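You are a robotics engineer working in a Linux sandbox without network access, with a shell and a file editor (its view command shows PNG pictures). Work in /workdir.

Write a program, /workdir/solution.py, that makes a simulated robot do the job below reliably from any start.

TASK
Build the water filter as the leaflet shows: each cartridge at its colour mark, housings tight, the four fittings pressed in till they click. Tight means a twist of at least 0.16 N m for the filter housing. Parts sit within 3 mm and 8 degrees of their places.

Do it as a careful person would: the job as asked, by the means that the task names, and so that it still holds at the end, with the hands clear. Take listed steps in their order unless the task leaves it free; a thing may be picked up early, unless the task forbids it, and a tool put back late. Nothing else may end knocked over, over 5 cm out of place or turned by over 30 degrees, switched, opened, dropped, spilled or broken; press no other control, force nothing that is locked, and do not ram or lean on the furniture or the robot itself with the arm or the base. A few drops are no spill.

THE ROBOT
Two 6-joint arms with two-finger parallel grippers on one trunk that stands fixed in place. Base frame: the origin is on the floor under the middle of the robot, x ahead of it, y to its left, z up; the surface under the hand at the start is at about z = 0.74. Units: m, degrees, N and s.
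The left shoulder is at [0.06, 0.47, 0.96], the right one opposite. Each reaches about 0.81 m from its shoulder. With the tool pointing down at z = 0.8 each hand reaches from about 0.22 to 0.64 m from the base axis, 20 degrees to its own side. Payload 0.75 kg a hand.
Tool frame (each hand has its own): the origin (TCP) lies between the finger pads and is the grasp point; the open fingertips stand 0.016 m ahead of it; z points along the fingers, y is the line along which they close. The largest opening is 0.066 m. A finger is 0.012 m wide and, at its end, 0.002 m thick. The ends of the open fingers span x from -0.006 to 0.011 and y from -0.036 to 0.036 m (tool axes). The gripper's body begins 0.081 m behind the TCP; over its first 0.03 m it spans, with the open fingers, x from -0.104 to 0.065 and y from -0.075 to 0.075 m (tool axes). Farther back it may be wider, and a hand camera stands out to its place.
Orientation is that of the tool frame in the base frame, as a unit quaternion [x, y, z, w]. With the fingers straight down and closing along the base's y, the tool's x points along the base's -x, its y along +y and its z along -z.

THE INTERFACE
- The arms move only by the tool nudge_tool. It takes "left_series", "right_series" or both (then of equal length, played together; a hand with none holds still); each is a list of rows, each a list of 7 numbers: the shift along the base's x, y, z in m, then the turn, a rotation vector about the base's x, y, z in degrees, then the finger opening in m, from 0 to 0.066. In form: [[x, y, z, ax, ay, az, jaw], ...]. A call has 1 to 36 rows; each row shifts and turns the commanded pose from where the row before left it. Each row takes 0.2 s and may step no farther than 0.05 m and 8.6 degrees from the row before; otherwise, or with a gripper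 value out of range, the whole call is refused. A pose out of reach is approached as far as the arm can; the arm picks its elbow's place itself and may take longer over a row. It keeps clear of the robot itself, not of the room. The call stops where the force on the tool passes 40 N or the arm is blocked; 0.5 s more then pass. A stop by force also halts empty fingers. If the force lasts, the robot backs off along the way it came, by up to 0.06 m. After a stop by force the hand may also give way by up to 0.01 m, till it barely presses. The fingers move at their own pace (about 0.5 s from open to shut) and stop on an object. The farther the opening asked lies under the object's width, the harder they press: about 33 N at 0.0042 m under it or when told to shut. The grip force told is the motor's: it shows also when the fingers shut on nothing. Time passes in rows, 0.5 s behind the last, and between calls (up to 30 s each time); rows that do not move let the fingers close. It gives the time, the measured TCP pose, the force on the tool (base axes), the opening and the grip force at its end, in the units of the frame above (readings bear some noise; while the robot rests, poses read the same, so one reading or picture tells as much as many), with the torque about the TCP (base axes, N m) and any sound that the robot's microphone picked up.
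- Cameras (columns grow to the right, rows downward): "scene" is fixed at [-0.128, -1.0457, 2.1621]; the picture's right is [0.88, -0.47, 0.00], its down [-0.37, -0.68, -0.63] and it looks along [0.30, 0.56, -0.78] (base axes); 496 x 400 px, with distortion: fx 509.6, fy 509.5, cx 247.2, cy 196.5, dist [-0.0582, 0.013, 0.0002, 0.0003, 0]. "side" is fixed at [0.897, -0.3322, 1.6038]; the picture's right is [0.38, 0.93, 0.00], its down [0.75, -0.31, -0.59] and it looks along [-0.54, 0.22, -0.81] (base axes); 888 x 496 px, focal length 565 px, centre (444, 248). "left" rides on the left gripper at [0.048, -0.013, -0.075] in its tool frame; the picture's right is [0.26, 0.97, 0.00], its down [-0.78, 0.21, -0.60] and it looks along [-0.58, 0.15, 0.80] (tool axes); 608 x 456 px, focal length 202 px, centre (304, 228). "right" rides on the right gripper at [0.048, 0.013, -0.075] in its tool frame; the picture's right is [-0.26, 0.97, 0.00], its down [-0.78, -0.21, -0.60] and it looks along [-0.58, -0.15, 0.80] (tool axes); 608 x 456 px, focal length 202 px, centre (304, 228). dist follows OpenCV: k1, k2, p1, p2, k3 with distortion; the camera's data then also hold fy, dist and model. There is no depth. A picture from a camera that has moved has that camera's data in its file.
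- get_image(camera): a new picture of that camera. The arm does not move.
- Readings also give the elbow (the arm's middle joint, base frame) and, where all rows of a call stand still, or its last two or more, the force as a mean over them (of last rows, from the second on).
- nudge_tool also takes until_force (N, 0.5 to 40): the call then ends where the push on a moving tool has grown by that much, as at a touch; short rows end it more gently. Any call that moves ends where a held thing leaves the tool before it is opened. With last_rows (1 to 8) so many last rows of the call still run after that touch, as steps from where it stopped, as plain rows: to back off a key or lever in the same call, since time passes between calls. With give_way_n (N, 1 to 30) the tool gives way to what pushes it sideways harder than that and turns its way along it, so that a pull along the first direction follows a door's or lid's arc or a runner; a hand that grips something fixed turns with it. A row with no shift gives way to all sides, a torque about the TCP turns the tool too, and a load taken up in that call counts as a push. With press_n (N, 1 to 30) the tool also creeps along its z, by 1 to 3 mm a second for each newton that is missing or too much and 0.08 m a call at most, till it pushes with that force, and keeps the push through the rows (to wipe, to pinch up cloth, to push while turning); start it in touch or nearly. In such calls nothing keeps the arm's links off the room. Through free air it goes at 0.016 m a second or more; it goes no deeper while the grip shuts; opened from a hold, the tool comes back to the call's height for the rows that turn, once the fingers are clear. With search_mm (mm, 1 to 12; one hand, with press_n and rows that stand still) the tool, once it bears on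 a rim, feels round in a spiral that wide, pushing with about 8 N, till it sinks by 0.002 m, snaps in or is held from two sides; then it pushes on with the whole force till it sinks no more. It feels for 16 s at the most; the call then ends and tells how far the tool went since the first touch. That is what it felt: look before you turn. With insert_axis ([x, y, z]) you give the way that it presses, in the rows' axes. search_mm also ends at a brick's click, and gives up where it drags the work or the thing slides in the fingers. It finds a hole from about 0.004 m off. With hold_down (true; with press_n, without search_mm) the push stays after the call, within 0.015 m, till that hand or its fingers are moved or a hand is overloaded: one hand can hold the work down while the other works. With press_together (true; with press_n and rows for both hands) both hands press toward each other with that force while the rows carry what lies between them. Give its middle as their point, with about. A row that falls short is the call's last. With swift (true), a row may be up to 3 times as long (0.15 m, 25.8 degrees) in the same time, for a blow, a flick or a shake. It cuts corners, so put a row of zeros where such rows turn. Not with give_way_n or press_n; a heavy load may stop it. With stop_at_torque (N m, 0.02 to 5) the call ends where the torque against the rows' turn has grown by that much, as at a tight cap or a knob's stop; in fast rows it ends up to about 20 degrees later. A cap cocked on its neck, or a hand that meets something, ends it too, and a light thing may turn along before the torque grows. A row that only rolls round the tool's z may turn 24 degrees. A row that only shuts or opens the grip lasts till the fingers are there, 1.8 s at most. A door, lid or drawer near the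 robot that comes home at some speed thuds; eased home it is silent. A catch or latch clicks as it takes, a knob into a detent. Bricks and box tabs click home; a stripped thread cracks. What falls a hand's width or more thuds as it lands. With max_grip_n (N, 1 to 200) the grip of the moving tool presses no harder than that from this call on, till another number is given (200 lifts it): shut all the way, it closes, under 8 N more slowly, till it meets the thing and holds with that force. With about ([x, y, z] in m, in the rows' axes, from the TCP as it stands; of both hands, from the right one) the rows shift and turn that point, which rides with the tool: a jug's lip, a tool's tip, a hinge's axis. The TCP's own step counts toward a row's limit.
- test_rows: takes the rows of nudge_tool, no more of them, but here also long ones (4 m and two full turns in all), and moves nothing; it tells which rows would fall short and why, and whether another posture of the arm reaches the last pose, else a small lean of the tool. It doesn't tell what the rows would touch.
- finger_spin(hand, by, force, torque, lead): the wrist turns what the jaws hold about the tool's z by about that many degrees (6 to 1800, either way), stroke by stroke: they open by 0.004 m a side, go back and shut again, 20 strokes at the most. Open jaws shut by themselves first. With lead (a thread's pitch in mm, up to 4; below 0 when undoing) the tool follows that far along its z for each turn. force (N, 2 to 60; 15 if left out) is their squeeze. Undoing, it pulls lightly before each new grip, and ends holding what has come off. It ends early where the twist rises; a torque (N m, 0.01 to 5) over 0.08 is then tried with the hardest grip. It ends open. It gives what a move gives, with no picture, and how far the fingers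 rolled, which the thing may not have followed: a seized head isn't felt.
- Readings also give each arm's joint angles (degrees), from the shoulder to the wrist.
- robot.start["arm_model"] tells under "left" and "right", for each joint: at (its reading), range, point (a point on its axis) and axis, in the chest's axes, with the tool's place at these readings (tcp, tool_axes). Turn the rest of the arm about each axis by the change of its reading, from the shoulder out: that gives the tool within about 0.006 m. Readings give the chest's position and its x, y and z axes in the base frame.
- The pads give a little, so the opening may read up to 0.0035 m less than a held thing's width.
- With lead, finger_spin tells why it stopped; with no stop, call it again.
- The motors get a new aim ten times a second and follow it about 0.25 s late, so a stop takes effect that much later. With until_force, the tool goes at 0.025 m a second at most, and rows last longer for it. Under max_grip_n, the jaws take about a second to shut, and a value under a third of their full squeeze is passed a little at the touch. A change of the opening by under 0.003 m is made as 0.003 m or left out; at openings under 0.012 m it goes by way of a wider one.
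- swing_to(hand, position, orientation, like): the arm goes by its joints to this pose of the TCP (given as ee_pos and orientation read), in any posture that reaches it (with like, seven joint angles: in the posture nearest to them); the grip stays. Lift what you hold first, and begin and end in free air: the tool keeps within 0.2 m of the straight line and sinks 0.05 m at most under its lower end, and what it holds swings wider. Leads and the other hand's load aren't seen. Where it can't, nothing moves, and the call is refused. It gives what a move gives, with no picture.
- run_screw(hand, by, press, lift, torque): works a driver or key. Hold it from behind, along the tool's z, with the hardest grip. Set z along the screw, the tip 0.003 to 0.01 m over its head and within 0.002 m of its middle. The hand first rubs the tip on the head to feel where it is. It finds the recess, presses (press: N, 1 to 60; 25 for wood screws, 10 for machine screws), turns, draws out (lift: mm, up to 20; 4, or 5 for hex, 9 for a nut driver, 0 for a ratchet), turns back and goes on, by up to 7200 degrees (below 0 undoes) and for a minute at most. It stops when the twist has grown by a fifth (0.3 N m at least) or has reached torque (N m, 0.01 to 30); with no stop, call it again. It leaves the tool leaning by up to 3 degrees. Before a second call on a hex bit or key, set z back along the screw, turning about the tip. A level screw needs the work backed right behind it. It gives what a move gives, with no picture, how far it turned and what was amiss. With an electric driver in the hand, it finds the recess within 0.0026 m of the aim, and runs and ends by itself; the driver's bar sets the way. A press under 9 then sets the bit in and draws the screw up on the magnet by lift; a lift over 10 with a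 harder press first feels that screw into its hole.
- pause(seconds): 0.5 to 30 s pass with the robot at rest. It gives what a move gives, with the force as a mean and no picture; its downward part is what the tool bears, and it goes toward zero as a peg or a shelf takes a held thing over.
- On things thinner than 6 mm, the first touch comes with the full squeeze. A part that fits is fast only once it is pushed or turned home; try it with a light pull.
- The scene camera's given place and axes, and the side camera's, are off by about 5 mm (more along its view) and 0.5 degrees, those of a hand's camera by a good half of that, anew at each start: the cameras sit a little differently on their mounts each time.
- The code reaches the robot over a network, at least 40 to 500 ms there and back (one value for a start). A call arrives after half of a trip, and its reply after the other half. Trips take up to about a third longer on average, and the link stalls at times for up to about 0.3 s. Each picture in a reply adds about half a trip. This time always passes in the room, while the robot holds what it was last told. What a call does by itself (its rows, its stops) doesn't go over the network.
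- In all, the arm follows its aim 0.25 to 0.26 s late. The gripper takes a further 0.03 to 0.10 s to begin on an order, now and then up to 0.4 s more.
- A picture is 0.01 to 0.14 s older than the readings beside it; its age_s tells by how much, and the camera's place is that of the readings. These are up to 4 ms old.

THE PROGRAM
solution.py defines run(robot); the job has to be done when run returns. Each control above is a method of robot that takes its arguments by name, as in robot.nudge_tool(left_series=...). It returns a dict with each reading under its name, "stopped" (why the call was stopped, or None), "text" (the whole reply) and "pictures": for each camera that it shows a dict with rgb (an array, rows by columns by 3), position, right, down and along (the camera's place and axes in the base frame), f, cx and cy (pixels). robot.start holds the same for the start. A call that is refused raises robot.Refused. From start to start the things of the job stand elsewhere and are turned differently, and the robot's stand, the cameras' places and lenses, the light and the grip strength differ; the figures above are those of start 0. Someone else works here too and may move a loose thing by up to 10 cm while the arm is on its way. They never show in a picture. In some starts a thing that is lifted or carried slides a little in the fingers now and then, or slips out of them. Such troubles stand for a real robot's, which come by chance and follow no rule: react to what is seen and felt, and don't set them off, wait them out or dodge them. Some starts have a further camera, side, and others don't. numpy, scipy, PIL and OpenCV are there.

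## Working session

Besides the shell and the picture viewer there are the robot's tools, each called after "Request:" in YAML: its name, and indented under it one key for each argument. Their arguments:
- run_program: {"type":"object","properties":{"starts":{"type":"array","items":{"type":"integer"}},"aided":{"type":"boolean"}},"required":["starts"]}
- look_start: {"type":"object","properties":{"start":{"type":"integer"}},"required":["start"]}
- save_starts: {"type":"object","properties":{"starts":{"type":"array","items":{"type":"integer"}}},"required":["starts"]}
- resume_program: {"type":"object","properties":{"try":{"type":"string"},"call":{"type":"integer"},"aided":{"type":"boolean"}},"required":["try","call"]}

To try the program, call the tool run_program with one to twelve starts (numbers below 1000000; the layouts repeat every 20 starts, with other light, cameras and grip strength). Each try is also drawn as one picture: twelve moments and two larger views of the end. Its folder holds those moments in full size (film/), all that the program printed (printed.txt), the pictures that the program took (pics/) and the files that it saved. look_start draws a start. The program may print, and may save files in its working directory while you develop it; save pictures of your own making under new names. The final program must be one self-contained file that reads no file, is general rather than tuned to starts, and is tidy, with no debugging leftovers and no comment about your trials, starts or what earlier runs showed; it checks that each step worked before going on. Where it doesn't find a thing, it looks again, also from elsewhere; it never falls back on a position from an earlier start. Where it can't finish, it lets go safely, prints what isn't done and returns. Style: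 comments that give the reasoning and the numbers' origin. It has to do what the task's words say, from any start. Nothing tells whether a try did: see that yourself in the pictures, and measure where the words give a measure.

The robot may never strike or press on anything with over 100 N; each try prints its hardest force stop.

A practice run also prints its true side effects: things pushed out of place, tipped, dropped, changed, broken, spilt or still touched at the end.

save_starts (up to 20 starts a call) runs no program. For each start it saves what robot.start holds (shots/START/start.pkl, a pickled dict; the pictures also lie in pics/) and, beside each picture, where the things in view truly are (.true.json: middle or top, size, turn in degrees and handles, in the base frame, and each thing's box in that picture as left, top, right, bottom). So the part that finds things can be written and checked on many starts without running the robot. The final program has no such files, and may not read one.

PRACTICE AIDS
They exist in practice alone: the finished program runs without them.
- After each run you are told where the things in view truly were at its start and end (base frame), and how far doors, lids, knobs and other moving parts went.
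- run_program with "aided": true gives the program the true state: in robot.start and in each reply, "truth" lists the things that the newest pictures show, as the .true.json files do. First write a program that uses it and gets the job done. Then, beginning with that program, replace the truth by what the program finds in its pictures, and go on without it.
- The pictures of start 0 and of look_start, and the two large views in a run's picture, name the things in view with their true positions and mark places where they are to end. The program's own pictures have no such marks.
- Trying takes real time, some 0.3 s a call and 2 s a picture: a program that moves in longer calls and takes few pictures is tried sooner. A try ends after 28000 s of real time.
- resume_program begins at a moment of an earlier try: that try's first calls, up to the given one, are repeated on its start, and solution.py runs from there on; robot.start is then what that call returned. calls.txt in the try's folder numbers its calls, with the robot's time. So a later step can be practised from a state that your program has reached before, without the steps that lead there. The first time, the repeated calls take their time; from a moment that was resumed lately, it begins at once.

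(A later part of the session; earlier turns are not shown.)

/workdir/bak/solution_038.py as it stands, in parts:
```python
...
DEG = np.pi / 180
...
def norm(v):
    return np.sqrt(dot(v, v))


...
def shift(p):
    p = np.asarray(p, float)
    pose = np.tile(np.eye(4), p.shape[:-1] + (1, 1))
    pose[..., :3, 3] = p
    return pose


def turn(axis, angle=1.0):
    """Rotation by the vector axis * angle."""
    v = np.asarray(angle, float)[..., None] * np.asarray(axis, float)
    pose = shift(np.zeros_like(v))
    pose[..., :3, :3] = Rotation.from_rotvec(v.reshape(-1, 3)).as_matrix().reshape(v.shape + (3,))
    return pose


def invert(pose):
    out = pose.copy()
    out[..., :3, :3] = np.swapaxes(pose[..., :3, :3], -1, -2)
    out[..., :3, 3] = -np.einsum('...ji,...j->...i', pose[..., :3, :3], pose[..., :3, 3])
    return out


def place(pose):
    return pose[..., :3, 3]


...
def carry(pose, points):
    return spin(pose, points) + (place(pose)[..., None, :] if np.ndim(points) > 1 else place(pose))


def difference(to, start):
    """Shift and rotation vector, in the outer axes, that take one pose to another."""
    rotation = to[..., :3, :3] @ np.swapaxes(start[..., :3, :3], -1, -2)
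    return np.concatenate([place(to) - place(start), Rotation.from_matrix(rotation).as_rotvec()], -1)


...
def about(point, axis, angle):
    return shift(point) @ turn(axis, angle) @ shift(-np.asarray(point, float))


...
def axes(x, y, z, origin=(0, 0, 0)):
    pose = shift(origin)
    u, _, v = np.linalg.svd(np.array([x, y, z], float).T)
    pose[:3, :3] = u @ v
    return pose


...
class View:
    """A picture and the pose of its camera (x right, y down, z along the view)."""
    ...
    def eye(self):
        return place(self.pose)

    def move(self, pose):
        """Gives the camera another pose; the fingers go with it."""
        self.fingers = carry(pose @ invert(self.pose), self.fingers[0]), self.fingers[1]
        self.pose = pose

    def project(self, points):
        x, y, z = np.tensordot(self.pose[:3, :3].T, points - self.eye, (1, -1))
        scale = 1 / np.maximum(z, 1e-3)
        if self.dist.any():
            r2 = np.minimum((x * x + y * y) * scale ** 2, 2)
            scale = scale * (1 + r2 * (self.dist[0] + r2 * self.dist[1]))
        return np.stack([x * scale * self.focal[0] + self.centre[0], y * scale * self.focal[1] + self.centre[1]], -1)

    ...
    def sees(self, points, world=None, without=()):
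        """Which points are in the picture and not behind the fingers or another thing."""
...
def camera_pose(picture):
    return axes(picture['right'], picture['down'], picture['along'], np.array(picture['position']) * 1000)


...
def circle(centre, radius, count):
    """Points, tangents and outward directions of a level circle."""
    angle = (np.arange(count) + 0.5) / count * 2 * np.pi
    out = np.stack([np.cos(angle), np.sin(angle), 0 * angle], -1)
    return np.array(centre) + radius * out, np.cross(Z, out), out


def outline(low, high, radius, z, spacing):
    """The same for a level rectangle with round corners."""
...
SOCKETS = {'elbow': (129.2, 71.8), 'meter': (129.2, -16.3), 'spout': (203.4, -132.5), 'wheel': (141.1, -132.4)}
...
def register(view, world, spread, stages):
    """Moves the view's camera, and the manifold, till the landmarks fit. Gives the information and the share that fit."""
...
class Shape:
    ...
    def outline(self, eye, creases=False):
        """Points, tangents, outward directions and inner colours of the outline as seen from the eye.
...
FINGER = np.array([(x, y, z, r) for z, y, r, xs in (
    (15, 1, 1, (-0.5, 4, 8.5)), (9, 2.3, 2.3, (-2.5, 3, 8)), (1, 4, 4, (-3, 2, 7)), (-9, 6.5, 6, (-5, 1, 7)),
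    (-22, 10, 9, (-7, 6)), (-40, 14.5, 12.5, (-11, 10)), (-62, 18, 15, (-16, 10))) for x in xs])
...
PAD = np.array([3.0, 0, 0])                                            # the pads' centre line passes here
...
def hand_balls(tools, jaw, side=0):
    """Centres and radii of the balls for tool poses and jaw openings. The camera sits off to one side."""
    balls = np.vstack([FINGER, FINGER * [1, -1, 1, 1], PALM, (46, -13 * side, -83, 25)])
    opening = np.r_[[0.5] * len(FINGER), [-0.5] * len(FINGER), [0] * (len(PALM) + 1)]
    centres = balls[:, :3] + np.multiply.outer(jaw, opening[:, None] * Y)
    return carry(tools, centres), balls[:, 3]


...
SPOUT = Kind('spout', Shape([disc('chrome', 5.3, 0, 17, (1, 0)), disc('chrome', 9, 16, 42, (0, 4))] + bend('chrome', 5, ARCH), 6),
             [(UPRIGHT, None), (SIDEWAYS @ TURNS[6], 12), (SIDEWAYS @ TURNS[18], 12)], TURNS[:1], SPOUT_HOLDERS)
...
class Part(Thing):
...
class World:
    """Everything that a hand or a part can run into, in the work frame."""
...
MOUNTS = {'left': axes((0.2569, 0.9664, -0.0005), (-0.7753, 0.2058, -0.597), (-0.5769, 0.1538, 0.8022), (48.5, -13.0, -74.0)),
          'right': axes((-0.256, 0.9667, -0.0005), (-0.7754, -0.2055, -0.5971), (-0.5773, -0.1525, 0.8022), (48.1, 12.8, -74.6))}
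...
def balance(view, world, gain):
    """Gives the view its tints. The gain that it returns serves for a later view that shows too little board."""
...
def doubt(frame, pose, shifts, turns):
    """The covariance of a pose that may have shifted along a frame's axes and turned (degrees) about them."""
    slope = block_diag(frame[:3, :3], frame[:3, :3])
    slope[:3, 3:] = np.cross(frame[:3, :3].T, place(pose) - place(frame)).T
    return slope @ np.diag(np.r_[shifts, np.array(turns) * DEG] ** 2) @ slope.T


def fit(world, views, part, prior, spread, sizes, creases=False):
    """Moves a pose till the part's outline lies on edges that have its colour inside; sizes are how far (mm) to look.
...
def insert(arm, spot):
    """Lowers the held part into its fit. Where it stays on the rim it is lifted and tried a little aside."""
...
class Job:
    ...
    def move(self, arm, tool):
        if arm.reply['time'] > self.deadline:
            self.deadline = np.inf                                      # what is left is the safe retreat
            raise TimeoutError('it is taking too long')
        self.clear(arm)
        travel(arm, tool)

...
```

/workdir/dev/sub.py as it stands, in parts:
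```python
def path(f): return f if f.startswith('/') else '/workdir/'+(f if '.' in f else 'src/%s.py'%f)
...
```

```bash
cd /workdir && cat > dev/spoutoff.py <<'E'
import sys,glob,json,os,time
os.environ['OMP_NUM_THREADS']=os.environ['OPENBLAS_NUM_THREADS']='1'
sys.path.insert(0,'/workdir/bak')
from solution_038 import *
np.set_printoptions(precision=1,suppress=True,linewidth=200)
HOLD={160:(511,-430),166:(561,-280),179:(611,-380),162:(511,-280),167:(511,-230),173:(561,-230),174:(561,-330),176:(561,-280),163:(611,-430)}
PICS={160:(588,592,597,614),166:(568,570,576,580,588),179:(618,620,624,644),162:(521,523,526),167:(502,504,510),173:(549,551,554),174:(535,537,541),176:(567,569,573),163:(659,661,664)}
def load(s,n):
    p=glob.glob(f'/workdir/runs/038_start{s}/pics/{n:03d}_*.png')[0]; j=json.load(open(p[:-3]+'json')); j['rgb']=cv2.imread(p)[:-40,:,::-1].copy()
    pose=shift((190-HOLD[s][0],-305-HOLD[s][1],-751))@camera_pose(j)
    v=View(j,pose); w=World(np.eye(4))
    c,r=hand_balls(pose@invert(MOUNTS['right']),8.6); v.fingers=c[:2*len(FINGER)],r[:2*len(FINGER)]
    sp=np.diag([8,8,8,4*DEG,4*DEG,4*DEG])**2
    _,sh=register(v,w,sp,[(40,(5,3,2),6000),(12,(3,2,1.5),500),(5,(1.5,1),0)])
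    if sh<0.3: v.move(pose)
    balance(v,w,np.ones(3)); return v,w,sh
def drawit(v,pose,im,col):
    pts=carry(pose,SPOUT.shape.outline(carry(invert(pose),v.eye),False)[0])
    for x,y in v.project(pts)[v.sees(pts)]: cv2.circle(im,(int((x+.5-200)*2),int((y+.5)*2)),1,col,-1)
def cases():
    for s,ns in PICS.items():
        vs=[load(s,n) for n in ns]
        tool=vs[1][0].pose@invert(MOUNTS['right'])
        want=shift((*SOCKETS['spout'],69))@turn(Z,-92*DEG)
        gs=SPOUT.grasps[:,0]; d=np.array([difference(tool@invert(g),want) for g in gs]); row=np.argmin(norm(d[:,:3])+60*norm(d[:,3:]))
        print(s,'row',row,'miss',d[row,:3],d[row,3:]/DEG)
        for n,(v,w,sh) in zip(ns,vs): yield s,n,v,w,sh,row
if __name__=='__main__':
    import pickle
    pickle.dump(list(cases()),open('/workdir/dev/spoutcases.pkl','wb'))
E
cat > dev/spoutoff2.py <<'E'
from spoutoff import *
import pickle
ims=[]
for s,n,v,w,sh,row in pickle.load(open('/workdir/dev/spoutcases.pkl','rb')):
    tool=v.pose@invert(MOUNTS['right']); taken=tool@invert(SPOUT.grasps[row,0]); part=Part(SPOUT,taken); w.parts=[part]
    pads=tool@shift(PAD+3*Z); t0=time.time()
    frame=axes(np.cross(pads[:3,1],taken[:3,2]),pads[:3,1],taken[:3,2],carry(taken,57*Z))
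    res=[]
    for sl in (0,7,14,21):
        for pitch in (-4,0,5,10,16):
            g=about(place(frame),taken[:3,1],pitch*DEG)@taken@shift(-sl*Z)
            share,pose,_=fit(w,[v],part,g,doubt(frame,g,(1.2,0.7,3),(1.5,2.5,3)),(5,2.5,1.2))
            res.append((share,sl,pitch,pose))
    res.sort(key=lambda r:-r[0]); nom=[r for r in res if r[1]==0 and r[2]==0][0]
    def txt(r):
        d=difference(np.eye(4),invert(taken)@r[3]); return f"{r[0]:.2f}({r[1]},{r[2]}) tip{place(invert(taken)@r[3])} rot{Rotation.from_matrix((invert(taken)@r[3])[:3,:3]).as_rotvec()/DEG}"
    print(s,n,f'reg{sh:.2f}','NOM',txt(nom),'BEST',txt(res[0]),'B',place(res[0][3])-[*SOCKETS['spout'],47],f'{time.time()-t0:.1f}s')
    im=cv2.resize((v.image[:,200:400,::-1]*255).astype(np.uint8),None,fx=2,fy=2,interpolation=cv2.INTER_CUBIC)
    drawit(v,taken,im,(0,0,255)); drawit(v,res[0][3],im,(0,255,255)); cv2.putText(im,f'{s} {n}',(5,820),0,0.9,(0,255,255),2); ims.append(im[:,60:330] if s!=160 else im[:,0:270])
ims=ims[:16]
cv2.imwrite('/workdir/spoutfit.png',np.vstack([np.hstack(ims[i:i+8]) for i in (0,8)]))
E
cd dev && time python3 spoutoff.py && time python3 spoutoff2.py
```

```text
160 row 193 miss [12.1 38.   4. ] [-5.  -3.7  3.9]
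166 row 158 miss [ 1.3 26.5 -6.2] [-1.   2.2 -0.7]
179 row 159 miss [-2.9 36.5 -2.2] [-1.4 -0.1  0.4]
162 row 158 miss [ 0.4 28.6 -5.9] [ 1.2  1.8 -2.9]
167 row 158 miss [ 3.1 41.1  5.2] [-4.7 -4.6  3.1]
173 row 430 miss [-4.9 39.9 -7.8] [1.8 1.7 1.2]
174 row 158 miss [ 2.7 35.6  1.5] [-3.  -0.9  1.2]
176 row 430 miss [ -6.6  43.3 -11.9] [2.4 2.  1.7]
163 row 159 miss [ 1.2 32.2 -4. ] [ 3.8  1.7 -3. ]
160 588 reg0.56 NOM 0.00(0,0) tip[0. 0. 0.] rot[0. 0. 0.] BEST 0.00(0,-4) tip[4.  0.  0.1] rot[-0. -4.  0.] B [ -13.3 -130.4  -22.5] 0.1s
160 592 reg0.14 NOM 0.00(0,0) tip[ 0.  0. -0.] rot[0. 0. 0.] BEST 0.00(0,-4) tip[ 4.  -0.   0.1] rot[-0. -4. -0.] B [12.2 34.  26.5] 0.1s
160 597 reg0.10 NOM 0.00(0,0) tip[ 0.  0. -0.] rot[0. 0. 0.] BEST 0.00(0,-4) tip[4.  0.  0.1] rot[-0. -4.  0.] B [12.4 33.5  5.4] 0.1s
160 614 reg0.10 NOM 0.00(0,0) tip[0. 0. 0.] rot[0. 0. 0.] BEST 0.00(0,-4) tip[4.  0.  0.1] rot[ 0. -4.  0.] B [14.6 35.  -2.9] 0.1s
166 568 reg0.00 NOM 0.00(0,0) tip[0. 0. 0.] rot[0. 0. 0.] BEST 0.00(0,-4) tip[ 4.  -0.   0.1] rot[-0. -4.  0.] B [  -6.  -154.8  -22.6] 0.1s
166 570 reg0.00 NOM 0.00(0,0) tip[0. 0. 0.] rot[0. 0. 0.] BEST 0.00(0,-4) tip[4.  0.  0.1] rot[ 0. -4.  0.] B [ 1.1 22.5 16. ] 0.1s
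166 576 reg0.00 NOM 0.00(0,0) tip[0. 0. 0.] rot[0. 0. 0.] BEST 0.00(0,-4) tip[4.  0.  0.1] rot[ 0. -4.  0.] B [ 5.9 21.7 17.9] 0.1s
166 580 reg0.00 NOM 0.00(0,0) tip[-0.  0.  0.] rot[0. 0. 0.] BEST 0.00(0,-4) tip[ 4.  -0.   0.1] rot[ 0. -4. -0.] B [ 7.8 22.3  9.5] 0.1s
166 588 reg0.00 NOM 0.00(0,0) tip[ 0.  0. -0.] rot[0. 0. 0.] BEST 0.00(0,-4) tip[4.  0.  0.1] rot[-0. -4.  0.] B [ 3.7 21.6 -4. ] 0.1s
179 618 reg0.32 NOM 0.00(0,0) tip[0. 0. 0.] rot[0. 0. 0.] BEST 0.00(0,-4) tip[ 4.  -0.   0.1] rot[-0. -4. -0.] B [ -14.  -130.8  -15.8] 0.1s
179 620 reg0.00 NOM 0.00(0,0) tip[0. 0. 0.] rot[0. 0. 0.] BEST 0.00(0,-4) tip[ 4.  -0.   0.1] rot[-0. -4.  0.] B [-3.  32.5 20.1] 0.1s
179 624 reg0.00 NOM 0.00(0,0) tip[0. 0. 0.] rot[0. 0. 0.] BEST 0.00(0,-4) tip[ 4.  -0.   0.1] rot[-0. -4.  0.] B [-2.7 33.   0.2] 0.1s
179 644 reg0.00 NOM 0.00(0,0) tip[0. 0. 0.] rot[0. 0. 0.] BEST 0.00(0,-4) tip[4.  0.  0.1] rot[ 0. -4.  0.] B [ -2.2  33.8 -11.9] 0.1s
162 521 reg0.00 NOM 0.00(0,0) tip[0. 0. 0.] rot[0. 0. 0.] BEST 0.00(0,-4) tip[ 4.  -0.   0.1] rot[ 0. -4. -0.] B [  -9.6 -149.   -22.5] 0.1s
162 523 reg0.00 NOM 0.00(0,0) tip[0. 0. 0.] rot[0. 0. 0.] BEST 0.00(0,-4) tip[ 4.  -0.   0.1] rot[ 0. -4.  0.] B [ 0.  24.7 16.1] 0.1s
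162 526 reg0.00 NOM 0.00(0,0) tip[ 0.  0. -0.] rot[0. 0. 0.] BEST 0.00(0,-4) tip[4.  0.  0.1] rot[-0. -4.  0.] B [  3.8  23.8 -12.2] 0.1s
167 502 reg0.00 NOM 0.00(0,0) tip[-0. -0.  0.] rot[0. 0. 0.] BEST 0.00(0,-4) tip[ 4.  -0.   0.1] rot[-0. -4. -0.] B [  -9.4 -128.5  -17.8] 0.1s
167 504 reg0.00 NOM 0.00(0,0) tip[0. 0. 0.] rot[0. 0. 0.] BEST 0.00(0,-4) tip[4.  0.  0.1] rot[ 0. -4. -0.] B [ 3.2 37.1 27.6] 0.1s
167 510 reg0.00 NOM 0.00(0,0) tip[-0.  0.  0.] rot[0. 0. 0.] BEST 0.00(0,-4) tip[ 4.  -0.   0.1] rot[-0. -4. -0.] B [ 4.8 38.3 -1.1] 0.1s
173 549 reg0.00 NOM 0.00(0,0) tip[0. 0. 0.] rot[0. 0. 0.] BEST 0.00(0,-4) tip[4.  0.  0.1] rot[-0. -4.  0.] B [ -17.  -143.1  -30.6] 0.1s
173 551 reg0.00 NOM 0.00(0,0) tip[0. 0. 0.] rot[0. 0. 0.] BEST 0.00(0,-4) tip[4.  0.  0.1] rot[-0. -4.  0.] B [-5.  35.9 14.2] 0.1s
173 554 reg0.00 NOM 0.00(0,0) tip[0. 0. 0.] rot[0. 0. 0.] BEST 0.00(0,-4) tip[4.  0.  0.1] rot[ 0. -4.  0.] B [ -2.9  36.4 -14.6] 0.1s
174 535 reg0.00 NOM 0.00(0,0) tip[0. 0. 0.] rot[0. 0. 0.] BEST 0.00(0,-4) tip[4.  0.  0.1] rot[-0. -4. -0.] B [  -4.4 -139.6  -20.2] 0.1s
174 537 reg0.00 NOM 0.00(0,0) tip[0. 0. 0.] rot[0. 0. 0.] BEST 0.00(0,-4) tip[ 4.  -0.   0.1] rot[-0. -4.  0.] B [ 2.6 31.7 23.8] 0.1s
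174 541 reg0.00 NOM 0.00(0,0) tip[0. 0. 0.] rot[0. 0. 0.] BEST 0.00(0,-4) tip[ 4.  -0.   0.1] rot[-0. -4. -0.] B [ 4.5 29.6 -7.6] 0.1s
176 567 reg0.00 NOM 0.00(0,0) tip[0. 0. 0.] rot[0. 0. 0.] BEST 0.00(0,-4) tip[4.  0.  0.1] rot[-0. -4.  0.] B [ -25.9 -145.7  -36.2] 0.1s
176 569 reg0.00 NOM 0.00(0,0) tip[0. 0. 0.] rot[0. 0. 0.] BEST 0.00(0,-4) tip[ 4.  -0.   0.1] rot[ 0. -4.  0.] B [-6.7 39.4 10.1] 0.1s
176 573 reg0.00 NOM 0.00(0,0) tip[ 0.  0. -0.] rot[0. 0. 0.] BEST 0.00(0,-4) tip[4.  0.  0.1] rot[-0. -4. -0.] B [ -6.   36.1 -20.9] 0.1s
163 659 reg0.00 NOM 0.00(0,0) tip[0. 0. 0.] rot[0. 0. 0.] BEST 0.00(0,-4) tip[4.  0.  0.1] rot[ 0. -4.  0.] B [  -7.5 -145.6  -18.7] 0.1s
163 661 reg0.00 NOM 0.00(0,0) tip[0. 0. 0.] rot[0. 0. 0.] BEST 0.00(0,-4) tip[4.  0.  0.1] rot[ 0. -4.  0.] B [ 0.9 28.2 17.9] 0.1s
163 664 reg0.00 NOM 0.00(0,0) tip[ 0.  0. -0.] rot[0. 0. 0.] BEST 0.00(0,-4) tip[4.  0.  0.1] rot[ 0. -4.  0.] B [  1.1  28.3 -11.3] 0.1s
real	0m6.602s
user	0m5.743s
sys	0m0.693s

real	0m4.367s
user	0m4.086s
sys	0m0.254s
```

View /workdir/spoutfit.png

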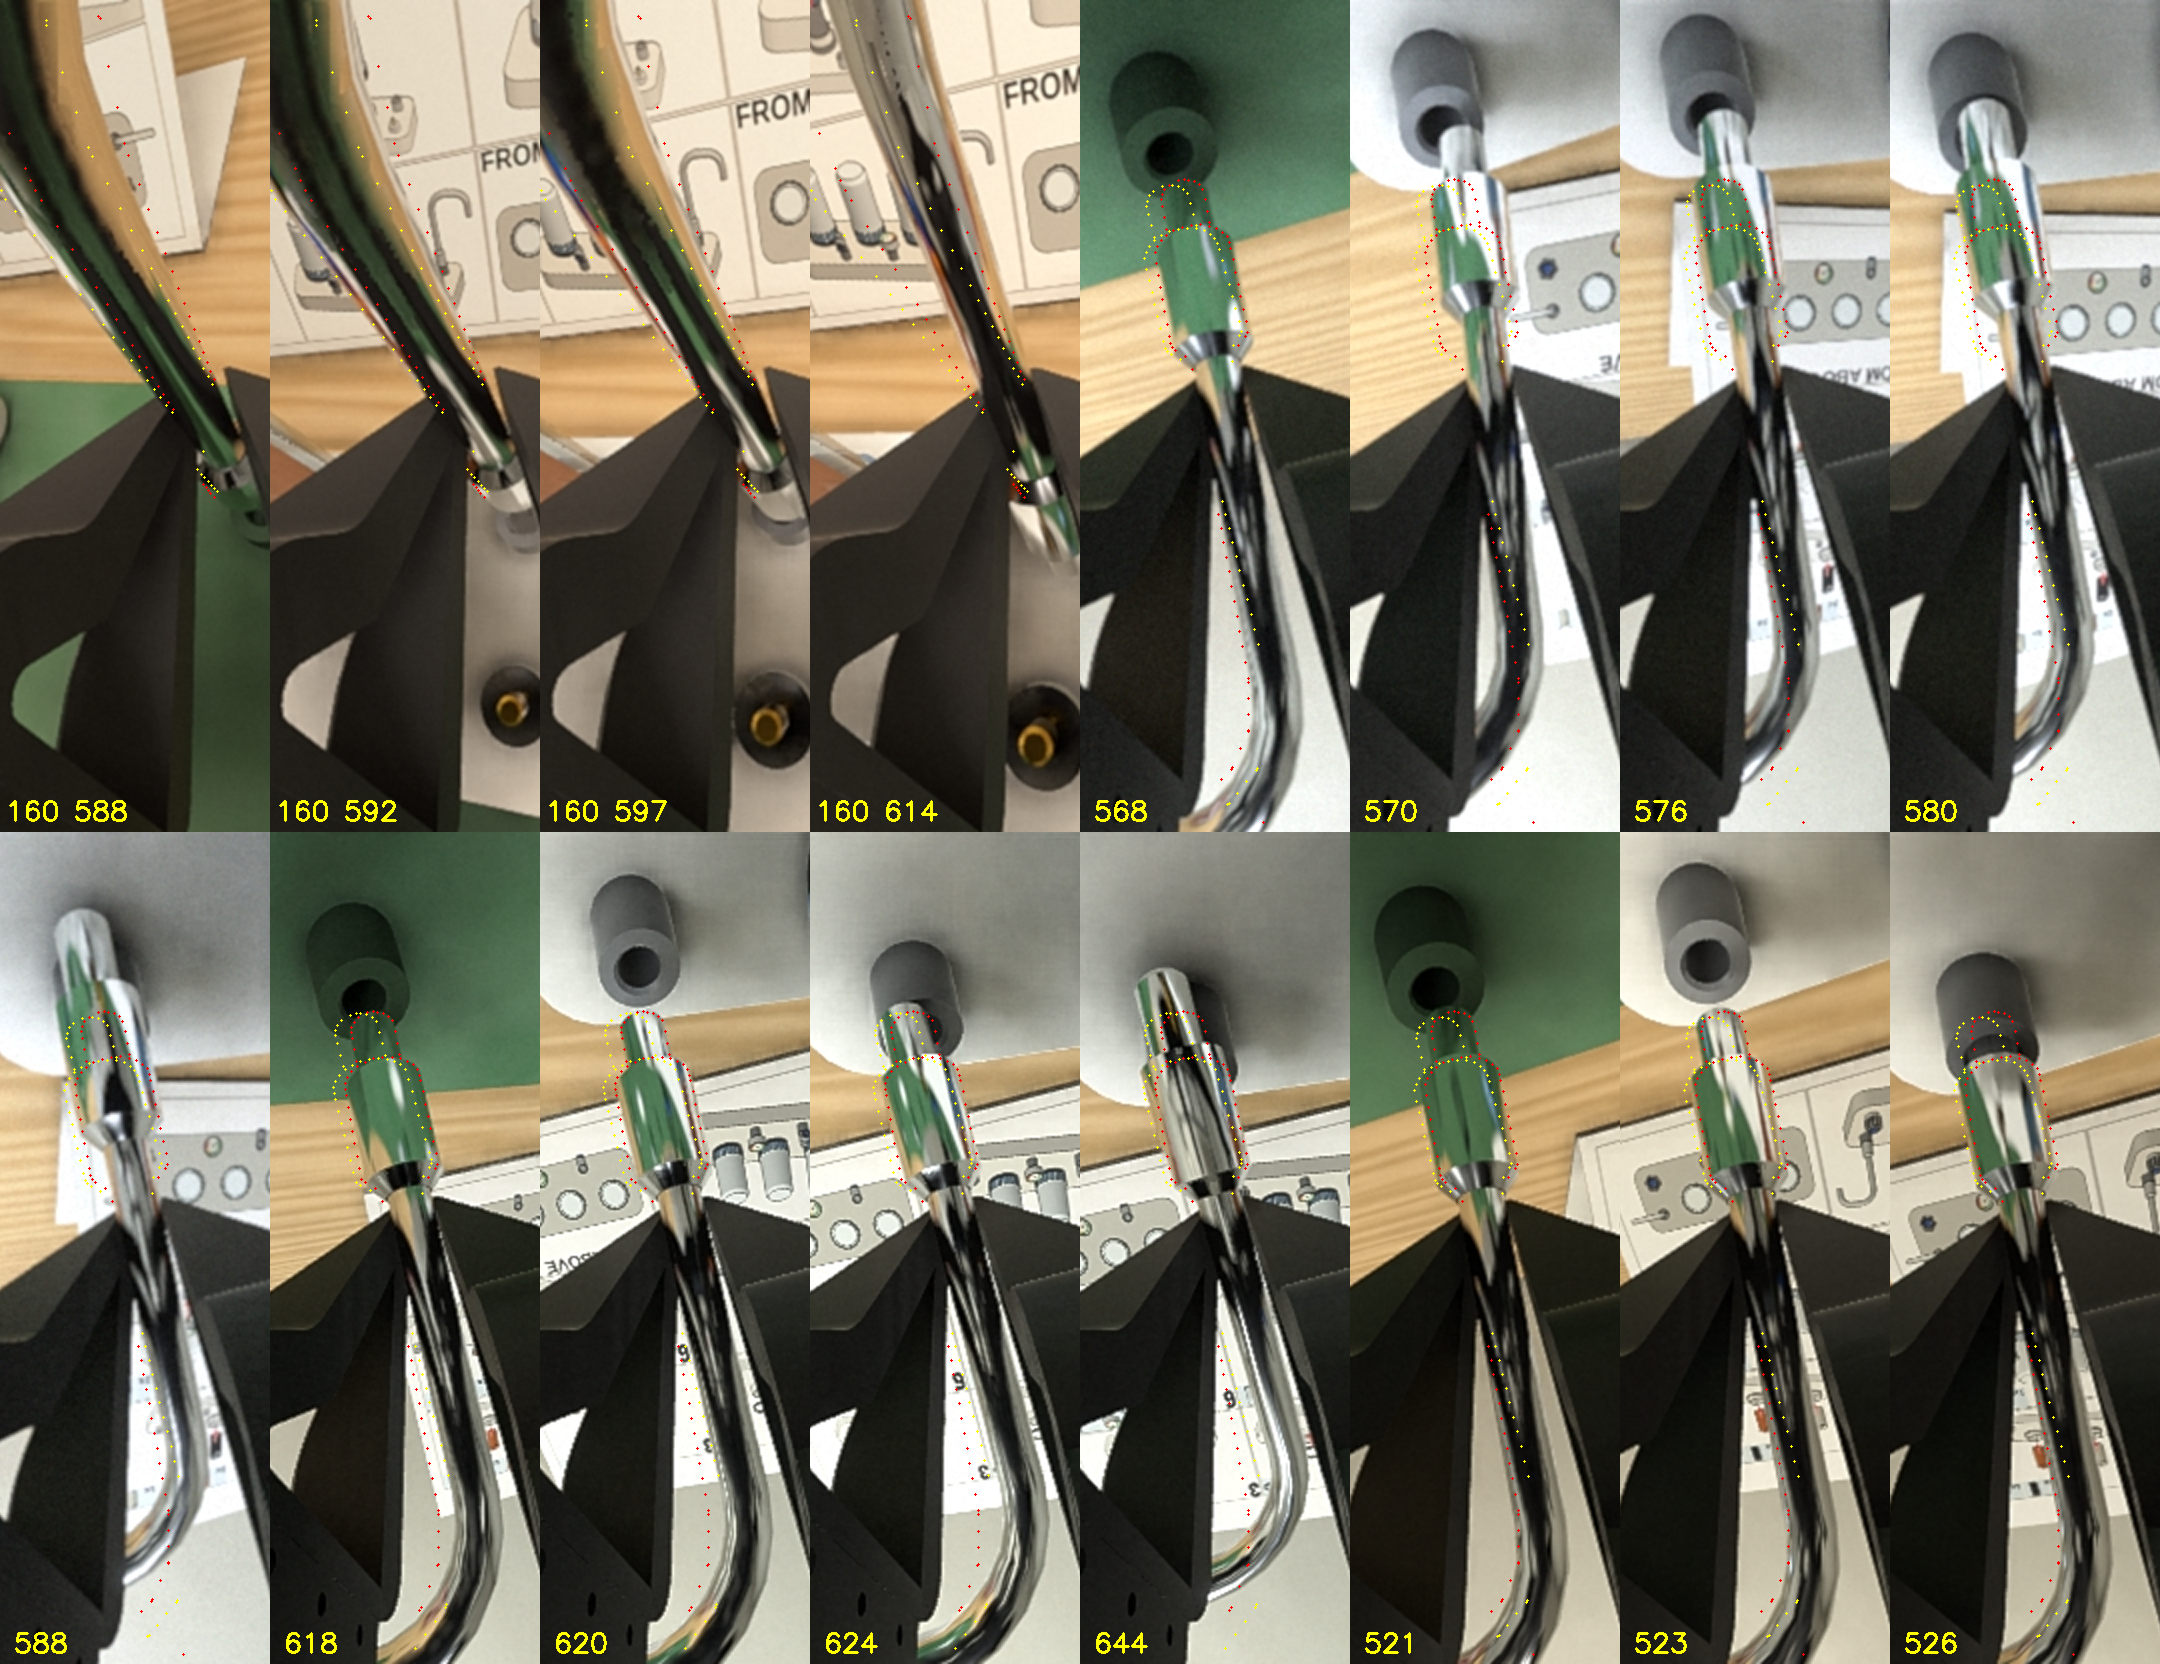

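```bash
cd /workdir && grep -n "stand\b" solution.py | head -12; grep -n "^def landmarks" -A40 solution.py | head -60; sed -n 347,385p solution.py; for f in runs/037_start*/log.txt; do echo $(basename $(dirname $f)) $(sed -n '/STEP spo14/,/DONE spo14/p' $f | sed -n '/drew/,/push 1.5/p' | grep -o "LOW share.*" | head -4| tr '\n' ' '); done; cd dev; sed -i 's/w=World(np.eye(4))/w=World(shift((190-HOLD[s][0],-305-HOLD[s][1],-751)))/' spoutoff.py; python3 spoutoff.py && python3 spoutoff2.py
```

```text
176:        self.fingers = np.zeros((0, 3)), np.zeros(0)                    # balls that stand in the view
688:    def __init__(self, stand):
689:        self.stand, self.parts, self.rng = stand, [], np.random.default_rng(0)
724:        bench = np.maximum(x - self.stand[0, 3] - 195, z - self.stand[2, 3] - 835)
774:        self.robot, self.name, self.world, self.stand = robot, name, world, world.stand
789:        return self.stand @ self.shoulder @ shift(errors[12:15]) @ turn(np.r_[errors[15:17], 0])
1500:    """The best judged of the hinted poses, and of those in which a part may rest in the zone or stand in a holder."""
1774:            stand, share = find_board([View(picture, camera_pose(picture)) for picture in pictures])
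1780:        self.world, self.deadline = World(stand), robot.start['time'] + TIME_LIMIT
1851:                    part.quality += 0.15                                # and a look-alike will hardly stand just there
322:def landmarks():
323-    """Edges of the fixed things: points, tangents, outward directions, and the colour step across each.
324-
325-    Facing is 1 for an edge that shows only on the camera's side, -1 only on the far side, 0 for any. The last
326-    column tells the manifold's edges from the board's.
327-    """
328-    grey = np.ones(3) / 3
329-    edges = [(outline(*BOARD, 0, 0, 12), np.array([1, -0.5, -0.3]) / 0.04, 0),
330-             (outline(*MANIFOLD, 24.5, DECK, 5.5), np.array([-0.3, 0, -0.7]) / 0.05, 0)]
331-    for neck in NECKS:
332-        edges += [(circle(neck + NECK_TOP * Z, 19.8, 20), grey / 0.03, 0),
333-                  (circle(neck + 56.3 * Z, 5.8, 8), -grey / 0.03, 0),
334-                  (circle(neck + DECK * Z, 23.0, 16), grey / 0.03, 1)]
335-    for name, top, radius, hole in (('elbow', 47.6, 9.1, 4.1), ('meter', 47.6, 9.1, 4.1), ('spout', 47.0, 10.5, 5.6)):
336-        edges += [(circle((*SOCKETS[name], top), hole, 10), grey / 0.03, 0),
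337-                  (circle((*SOCKETS[name], top), radius, 14), grey / 0.03, -1),
338-                  (circle((*SOCKETS[name], DECK), radius, 14), grey / 0.03, 1)]
339-    columns = [(*edge, np.tile(step, (len(edge[0]), 1)), np.full(len(edge[0]), facing), np.full(len(edge[0]), k > 0))
340-               for k, (edge, step, facing) in enumerate(edges)]
341-    return [np.concatenate(column) for column in zip(*columns)]
342-
343-
344-LANDMARKS = landmarks()
345-
346-
347-def register(view, world, spread, stages):
348-    """Moves the view's camera, and the manifold, till the landmarks fit. Gives the information and the share that fit."""
349-    step, facing, loose = LANDMARKS[3:]
350-    prior, slip, spread = view.pose, world.slip, block_diag(spread, world.slip_spread)
351-    for span, widths, tries in stages:
352-        points, along, outward = (np.where(loose[:, None], move(world.manifold, column), column)
353-                                  for move, column in zip((carry, spin, spin), LANDMARKS))
354-        use = view.sees(points, world) & ((facing == 0) | (facing * dot(unit(view.eye - points), outward) > 0.05))
355-        if use.sum() < 20:
356-            return np.zeros((9, 9)), 0.0
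357-        pixels, normal, gain = view.across(points[use], along[use], outward[use])
358-        steps, colours = profiles(view.image, pixels, normal, span)
359-        found, weight = peaks(steps, 2 * gaussian_filter1d(dot(colours, step[use, None]), 1.5, axis=1, order=1))
360-        lever = np.cross(points[use] - carry(world.manifold, PIVOT), gain)
361-        jacobian = np.c_[-gain, -np.cross(points[use] - view.eye, gain), loose[use, None] * np.c_[gain[:, :2], lever[:, 2]]]
362-        mean = np.r_[difference(prior, view.pose), slip - world.slip]
def register(view, world, spread, stages):
    """Moves the view's camera, and the manifold, till the landmarks fit. Gives the information and the share that fit."""
    step, facing, loose = LANDMARKS[3:]
    prior, slip, spread = view.pose, world.slip, block_diag(spread, world.slip_spread)
    for span, widths, tries in stages:
        points, along, outward = (np.where(loose[:, None], move(world.manifold, column), column)
                                  for move, column in zip((carry, spin, spin), LANDMARKS))
        use = view.sees(points, world) & ((facing == 0) | (facing * dot(unit(view.eye - points), outward) > 0.05))
        if use.sum() < 20:
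            return np.zeros((9, 9)), 0.0
        pixels, normal, gain = view.across(points[use], along[use], outward[use])
        steps, colours = profiles(view.image, pixels, normal, span)
        found, weight = peaks(steps, 2 * gaussian_filter1d(dot(colours, step[use, None]), 1.5, axis=1, order=1))
        lever = np.cross(points[use] - carry(world.manifold, PIVOT), gain)
        jacobian = np.c_[-gain, -np.cross(points[use] - view.eye, gain), loose[use, None] * np.c_[gain[:, :2], lever[:, 2]]]
        mean = np.r_[difference(prior, view.pose), slip - world.slip]
        _, x, information, matched = align(found, weight, jacobian, mean, spread, widths, tries)
        view.move(moved(view.pose, x[:6]))
        world.slide(world.slip + x[6:])
    # Neighbouring edge points share their errors, so they count for half.
    return information / 2, matched.mean()


# -------------------------------------------------------------------- shapes
# A tint is (log red/green, log blue/green, log brightness) in a picture that is balanced so that the board reads
# GREEN. Means and spreads are from sample pictures under varied light. Chrome mirrors whatever is round it.
GREEN = np.array([0.39, 0.50, 0.36])
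TINTS = {'board': ((-0.23, -0.31, -0.95), (0.035, 0.045, 0.35)), 'wood': ((0.19, -0.33, -0.5), (0.05, 0.07, 0.35)),
         'white': ((0.02, -0.08, -0.35), (0.035, 0.07, 0.33)), 'black': ((-0.01, -0.11, -1.75), (0.06, 0.08, 0.45)),
         'orange': ((0.51, -0.84, -0.95), (0.10, 0.16, 0.38)), 'blue': ((-0.42, 0.45, -0.85), (0.13, 0.13, 0.40)),
         'collar': ((-0.16, 0.06, -0.6), (0.06, 0.065, 0.35)), 'clear': ((-0.06, -0.11, -0.6), (0.09, 0.08, 0.27)),
         'brass': ((0.15, -0.8, -1.1), (0.2, 0.22, 0.5)), 'chrome': ((-0.08, -0.22, -0.8), (0.17, 0.14, 0.5)),
         'dial': ((0.0, -0.08, -0.2), (0.09, 0.09, 0.22))}
COLOURS = list(TINTS)
TELLING = np.array([{'chrome': 0.35, 'clear': 0.6}.get(colour, 1) for colour in COLOURS])
MEANS, SPREADS = np.array(list(TINTS.values()), np.float32).transpose(1, 0, 2)
DIRECTIONS = unit(np.array([p for p in np.ndindex(5, 5, 5) if {0, 4} & set(p)]) - 2.0)
SPOTS = 40

037_start140
037_start141
037_start143
037_start144
037_start145
037_start149
037_start150 LOW share 0.26
037_start151
037_start152
037_start155
037_start157 LOW share 0.49
037_start158 LOW share 0.00 LOW share 0.00
160 row 193 miss [12.1 38.   4. ] [-5.  -3.7  3.9]
166 row 158 miss [ 7.5 28.7 -8.7] [-3.3  1.4 -2.6]
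179 row 159 miss [-2.9 36.5 -2.2] [-1.4 -0.1  0.4]
162 row 158 miss [ 4.1 23.4 -6.4] [-2.4  1.  -1.5]
167 row 158 miss [ 6.  40.8 -4.9] [-0.1  1.2  0.4]
173 row 430 miss [-4.9 39.9 -7.8] [1.8 1.7 1.2]
174 row 447 miss [ 4.3 32.2 -2.2] [-2.4  0.8 -1.7]
176 row 430 miss [ -6.6  43.3 -11.9] [2.4 2.  1.7]
163 row 159 miss [ 1.2 32.2 -4. ] [ 3.8  1.7 -3. ]
160 588 reg0.33 NOM 0.38(0,0) tip[-0.3  2.4  0.8] rot[ 3.4  0.3 -0.7] BEST 0.45(0,-4) tip[ 5.6 -1.7 -0.3] rot[-2.  -6.1 -0.6] B [ -15.8 -147.1  -22.6] 0.4s
160 592 reg0.16 NOM 0.42(0,0) tip[0.6 1.1 0.3] rot[ 1.4 -1.   1.3] BEST 0.42(0,0) tip[0.6 1.1 0.3] rot[ 1.4 -1.   1.3] B [13.2 37.5 26.4] 0.4s
160 597 reg0.11 NOM 0.42(0,0) tip[0.4 1.1 0.5] rot[ 0.1 -1.2 -2.5] BEST 0.42(0,0) tip[0.4 1.1 0.5] rot[ 0.1 -1.2 -2.5] B [13.4 37.2  5.5] 0.4s
160 614 reg0.18 NOM 0.28(0,0) tip[ 1.2  1.6 -0.1] rot[-1.6 -0.9 -4.1] BEST 0.39(0,5) tip[-5.5 -0.9 -0.4] rot[-1.8  5.3 -1.9] B [13.5 44.4 -4.3] 0.4s
166 568 reg0.84 NOM 0.53(0,0) tip[-0.2 -0.1  0.2] rot[-0.5 -1.2  0.9] BEST 0.53(0,0) tip[-0.2 -0.1  0.2] rot[-0.5 -1.2  0.9] B [ -11.5 -167.1  -20.7] 0.4s
166 570 reg0.35 NOM 0.24(0,0) tip[-3.5 -0.3 -0.8] rot[ 0.4  2.5 -0.6] BEST 0.52(14,0) tip[ -4.7  -2.5 -10.8] rot[-2.3  3.2 -0.6] B [ 5.1 33.   2.3] 0.4s
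166 576 reg0.21 NOM 0.21(0,0) tip[-0.3  2.6 -6.1] rot[ 2.2 -0.3 -1. ] BEST 0.29(14,0) tip[ -2.    0.8 -15.3] rot[1.2 0.8 0.1] B [ 4.8 27.4  2.5] 0.4s
166 580 reg0.17 NOM 0.23(0,0) tip[ 0.8  4.3 -4.8] rot[ 4.1 -1.1 -0.4] BEST 0.29(14,5) tip[ -2.   -3.2 -14.8] rot[-2.8  1.   2.4] B [ 3.  27.2 -5.4] 0.4s
166 588 reg0.17 NOM 0.22(0,0) tip[ 0.8  1.4 -6.2] rot[-1.  -1.2  0. ] BEST 0.33(21,0) tip[  1.6  -2.5 -19.3] rot[-2.3 -1.7  0.4] B [  0.1  22.9 -23.4] 0.4s
179 618 reg0.29 NOM 0.56(0,0) tip[ 0.4 -0.6  0.5] rot[-0.8 -2.1 -1. ] BEST 0.56(0,0) tip[ 0.4 -0.6  0.5] rot[-0.8 -2.1 -1. ] B [ -17.5 -131.9  -23.1] 0.4s
179 620 reg0.22 NOM 0.40(0,0) tip[ 0.2 -0.4  0.3] rot[-0.5 -2.  -0.2] BEST 0.40(0,0) tip[ 0.2 -0.4  0.3] rot[-0.5 -2.  -0.2] B [-3.3 36.3 20.1] 0.4s
179 624 reg0.21 NOM 0.35(0,0) tip[ 2.1 -3.1  0.5] rot[-3.6 -3.9  2.2] BEST 0.41(0,-4) tip[ 2.2 -2.6  0. ] rot[-3.7 -4.3  1.3] B [-5.2 34.8  0. ] 0.4s
179 644 reg0.20 NOM 0.30(0,0) tip[ 1.2  1.7 -3.9] rot[ 0.1 -1.9  0.6] BEST 0.37(0,-4) tip[ 3.   0.4 -3.7] rot[-0.7 -3.2  0.5] B [ -1.8  34.6 -15.8] 0.4s
162 521 reg0.92 NOM 0.56(0,0) tip[ 0.7 -2.9  0.5] rot[-1.7 -0.8  0.1] BEST 0.58(0,-4) tip[ 0.7 -2.9  0.7] rot[-1.3 -1.  -0.6] B [ -15.2 -166.4  -21.3] 0.4s
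162 523 reg0.33 NOM 0.50(0,0) tip[ 0.7 -1.6  0.2] rot[-1.1 -0.9 -1. ] BEST 0.50(0,-4) tip[ 0.8 -1.3 -0.1] rot[-0.7 -1.  -1.3] B [ 2.8 22.7 15.6] 0.4s
162 526 reg0.26 NOM 0.32(0,0) tip[ 2.  -0.6 -1. ] rot[ 0.2 -2.1 -1.6] BEST 0.32(0,0) tip[ 2.  -0.6 -1. ] rot[ 0.2 -2.1 -1.6] B [  3.4  25.9 -13.3] 0.4s
167 502 reg0.39 NOM 0.54(0,0) tip[ 1.2 -3.2  0.5] rot[-1.4 -1.   0.1] BEST 0.54(0,-4) tip[ 1.4 -2.8  0.2] rot[-1.2 -1.4 -1.3] B [ -13.9 -131.6  -24.2] 0.4s
167 504 reg0.33 NOM 0.43(0,0) tip[ 1.2 -1.8 -0.4] rot[-0.8 -1.4 -1. ] BEST 0.43(0,0) tip[ 1.2 -1.8 -0.4] rot[-0.8 -1.4 -1. ] B [ 4.1 39.6 16.8] 0.4s
167 510 reg0.24 NOM 0.28(0,0) tip[ 2.3  1.8 -2.1] rot[ 2.8 -2.2 -0. ] BEST 0.30(0,-4) tip[ 2.4  2.2 -2. ] rot[ 3.9 -2.5  0.3] B [ 7.2 39.8 -3.2] 0.4s
173 549 reg0.68 NOM 0.47(0,0) tip[ 1.2 -1.9  4.4] rot[-0.3 -0.8 -0.6] BEST 0.48(0,5) tip[ 1.1 -1.7  3.7] rot[-3.8  0.2  2.7] B [ -14.2 -161.7  -21. ] 0.4s
173 551 reg0.25 NOM 0.19(0,0) tip[1.9 0.5 1.8] rot[ 0.5 -2.   1.9] BEST 0.25(14,0) tip[ -0.1  -3.5 -13.4] rot[ 1.4 -0.9 -1.3] B [-8.9 40.4  0.9] 0.5s
173 554 reg0.27 NOM 0.25(0,0) tip[ 1.1  0.7 -2.3] rot[-1.  -1.4  1.7] BEST 0.30(21,-4) tip[  2.   -5.4 -17.9] rot[-2.8 -1.5 -0.6] B [ -8.7  39.1 -32.4] 0.5s
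174 535 reg0.50 NOM 0.51(0,0) tip[-0.7 -4.1 -0.8] rot[-3.1 -1.   2.8] BEST 0.52(0,-4) tip[-0.6 -4.2 -0.8] rot[-3.4 -1.2  1.6] B [   3.4 -118.9  -39. ] 0.5s
174 537 reg0.36 NOM 0.43(0,0) tip[-0.5 -1.1 -2.4] rot[-0.9 -1.2 -0.8] BEST 0.45(0,-4) tip[-0.2 -1.3 -2.3] rot[-1.2 -2.3 -1.3] B [ 3.  32.4 17.5] 0.5s
174 541 reg0.23 NOM 0.26(0,0) tip[-0.7  0.5 -3.5] rot[ 0.1 -1.3 -1.1] BEST 0.33(0,5) tip[-2.8  2.6 -3.6] rot[4.3 3.6 0.2] B [ 12.3  35.8 -16.5] 0.5s
176 567 reg0.62 NOM 0.45(0,0) tip[-2.4 -2.9  0.3] rot[-3.  -0.2  2.6] BEST 0.45(0,-4) tip[-2.4 -2.9  0.5] rot[-2.3 -0.5 -1. ] B [ -25.8 -157.9  -21.3] 0.5s
176 569 reg0.24 NOM 0.30(0,0) tip[-1.4 -0.4 -0.4] rot[-2.4 -1.   2.7] BEST 0.30(0,0) tip[-1.4 -0.4 -0.4] rot[-2.4 -1.   2.7] B [-7.  44.8  9.8] 0.5s
176 573 reg0.20 NOM 0.25(0,0) tip[-2.7  3.2 -0.9] rot[ 1.7  0.7 -1.8] BEST 0.32(0,10) tip[-6.1  3.5 -0.3] rot[ 3.7  6.3 -0.8] B [ -2.4  46.2 -21.1] 0.4s
163 659 reg0.26 NOM 0.22(0,0) tip[-4.1  3.   1.4] rot[1.3 4.1 2.4] BEST 0.49(0,-4) tip[-2.6  2.4  2. ] rot[ 2.  -0.9 -3.4] B [  -5.6 -139.3  -15.9] 0.5s
163 661 reg0.22 NOM 0.35(0,0) tip[-3.6  3.5  0.7] rot[1.8 4.2 1.8] BEST 0.35(0,5) tip[-3.6  3.3  0.8] rot[ 2.1  4.4 -0.1] B [ 4.8 35.4 18.9] 0.5s
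163 664 reg0.18 NOM 0.27(0,0) tip[-0.4  2.1 -0.4] rot[ 1.  -2.6  1.2] BEST 0.41(14,0) tip[ -2.9  -6.3 -13.4] rot[-4.   2.5 -2. ] B [ -5.   36.5 -24.2] 0.4s
```

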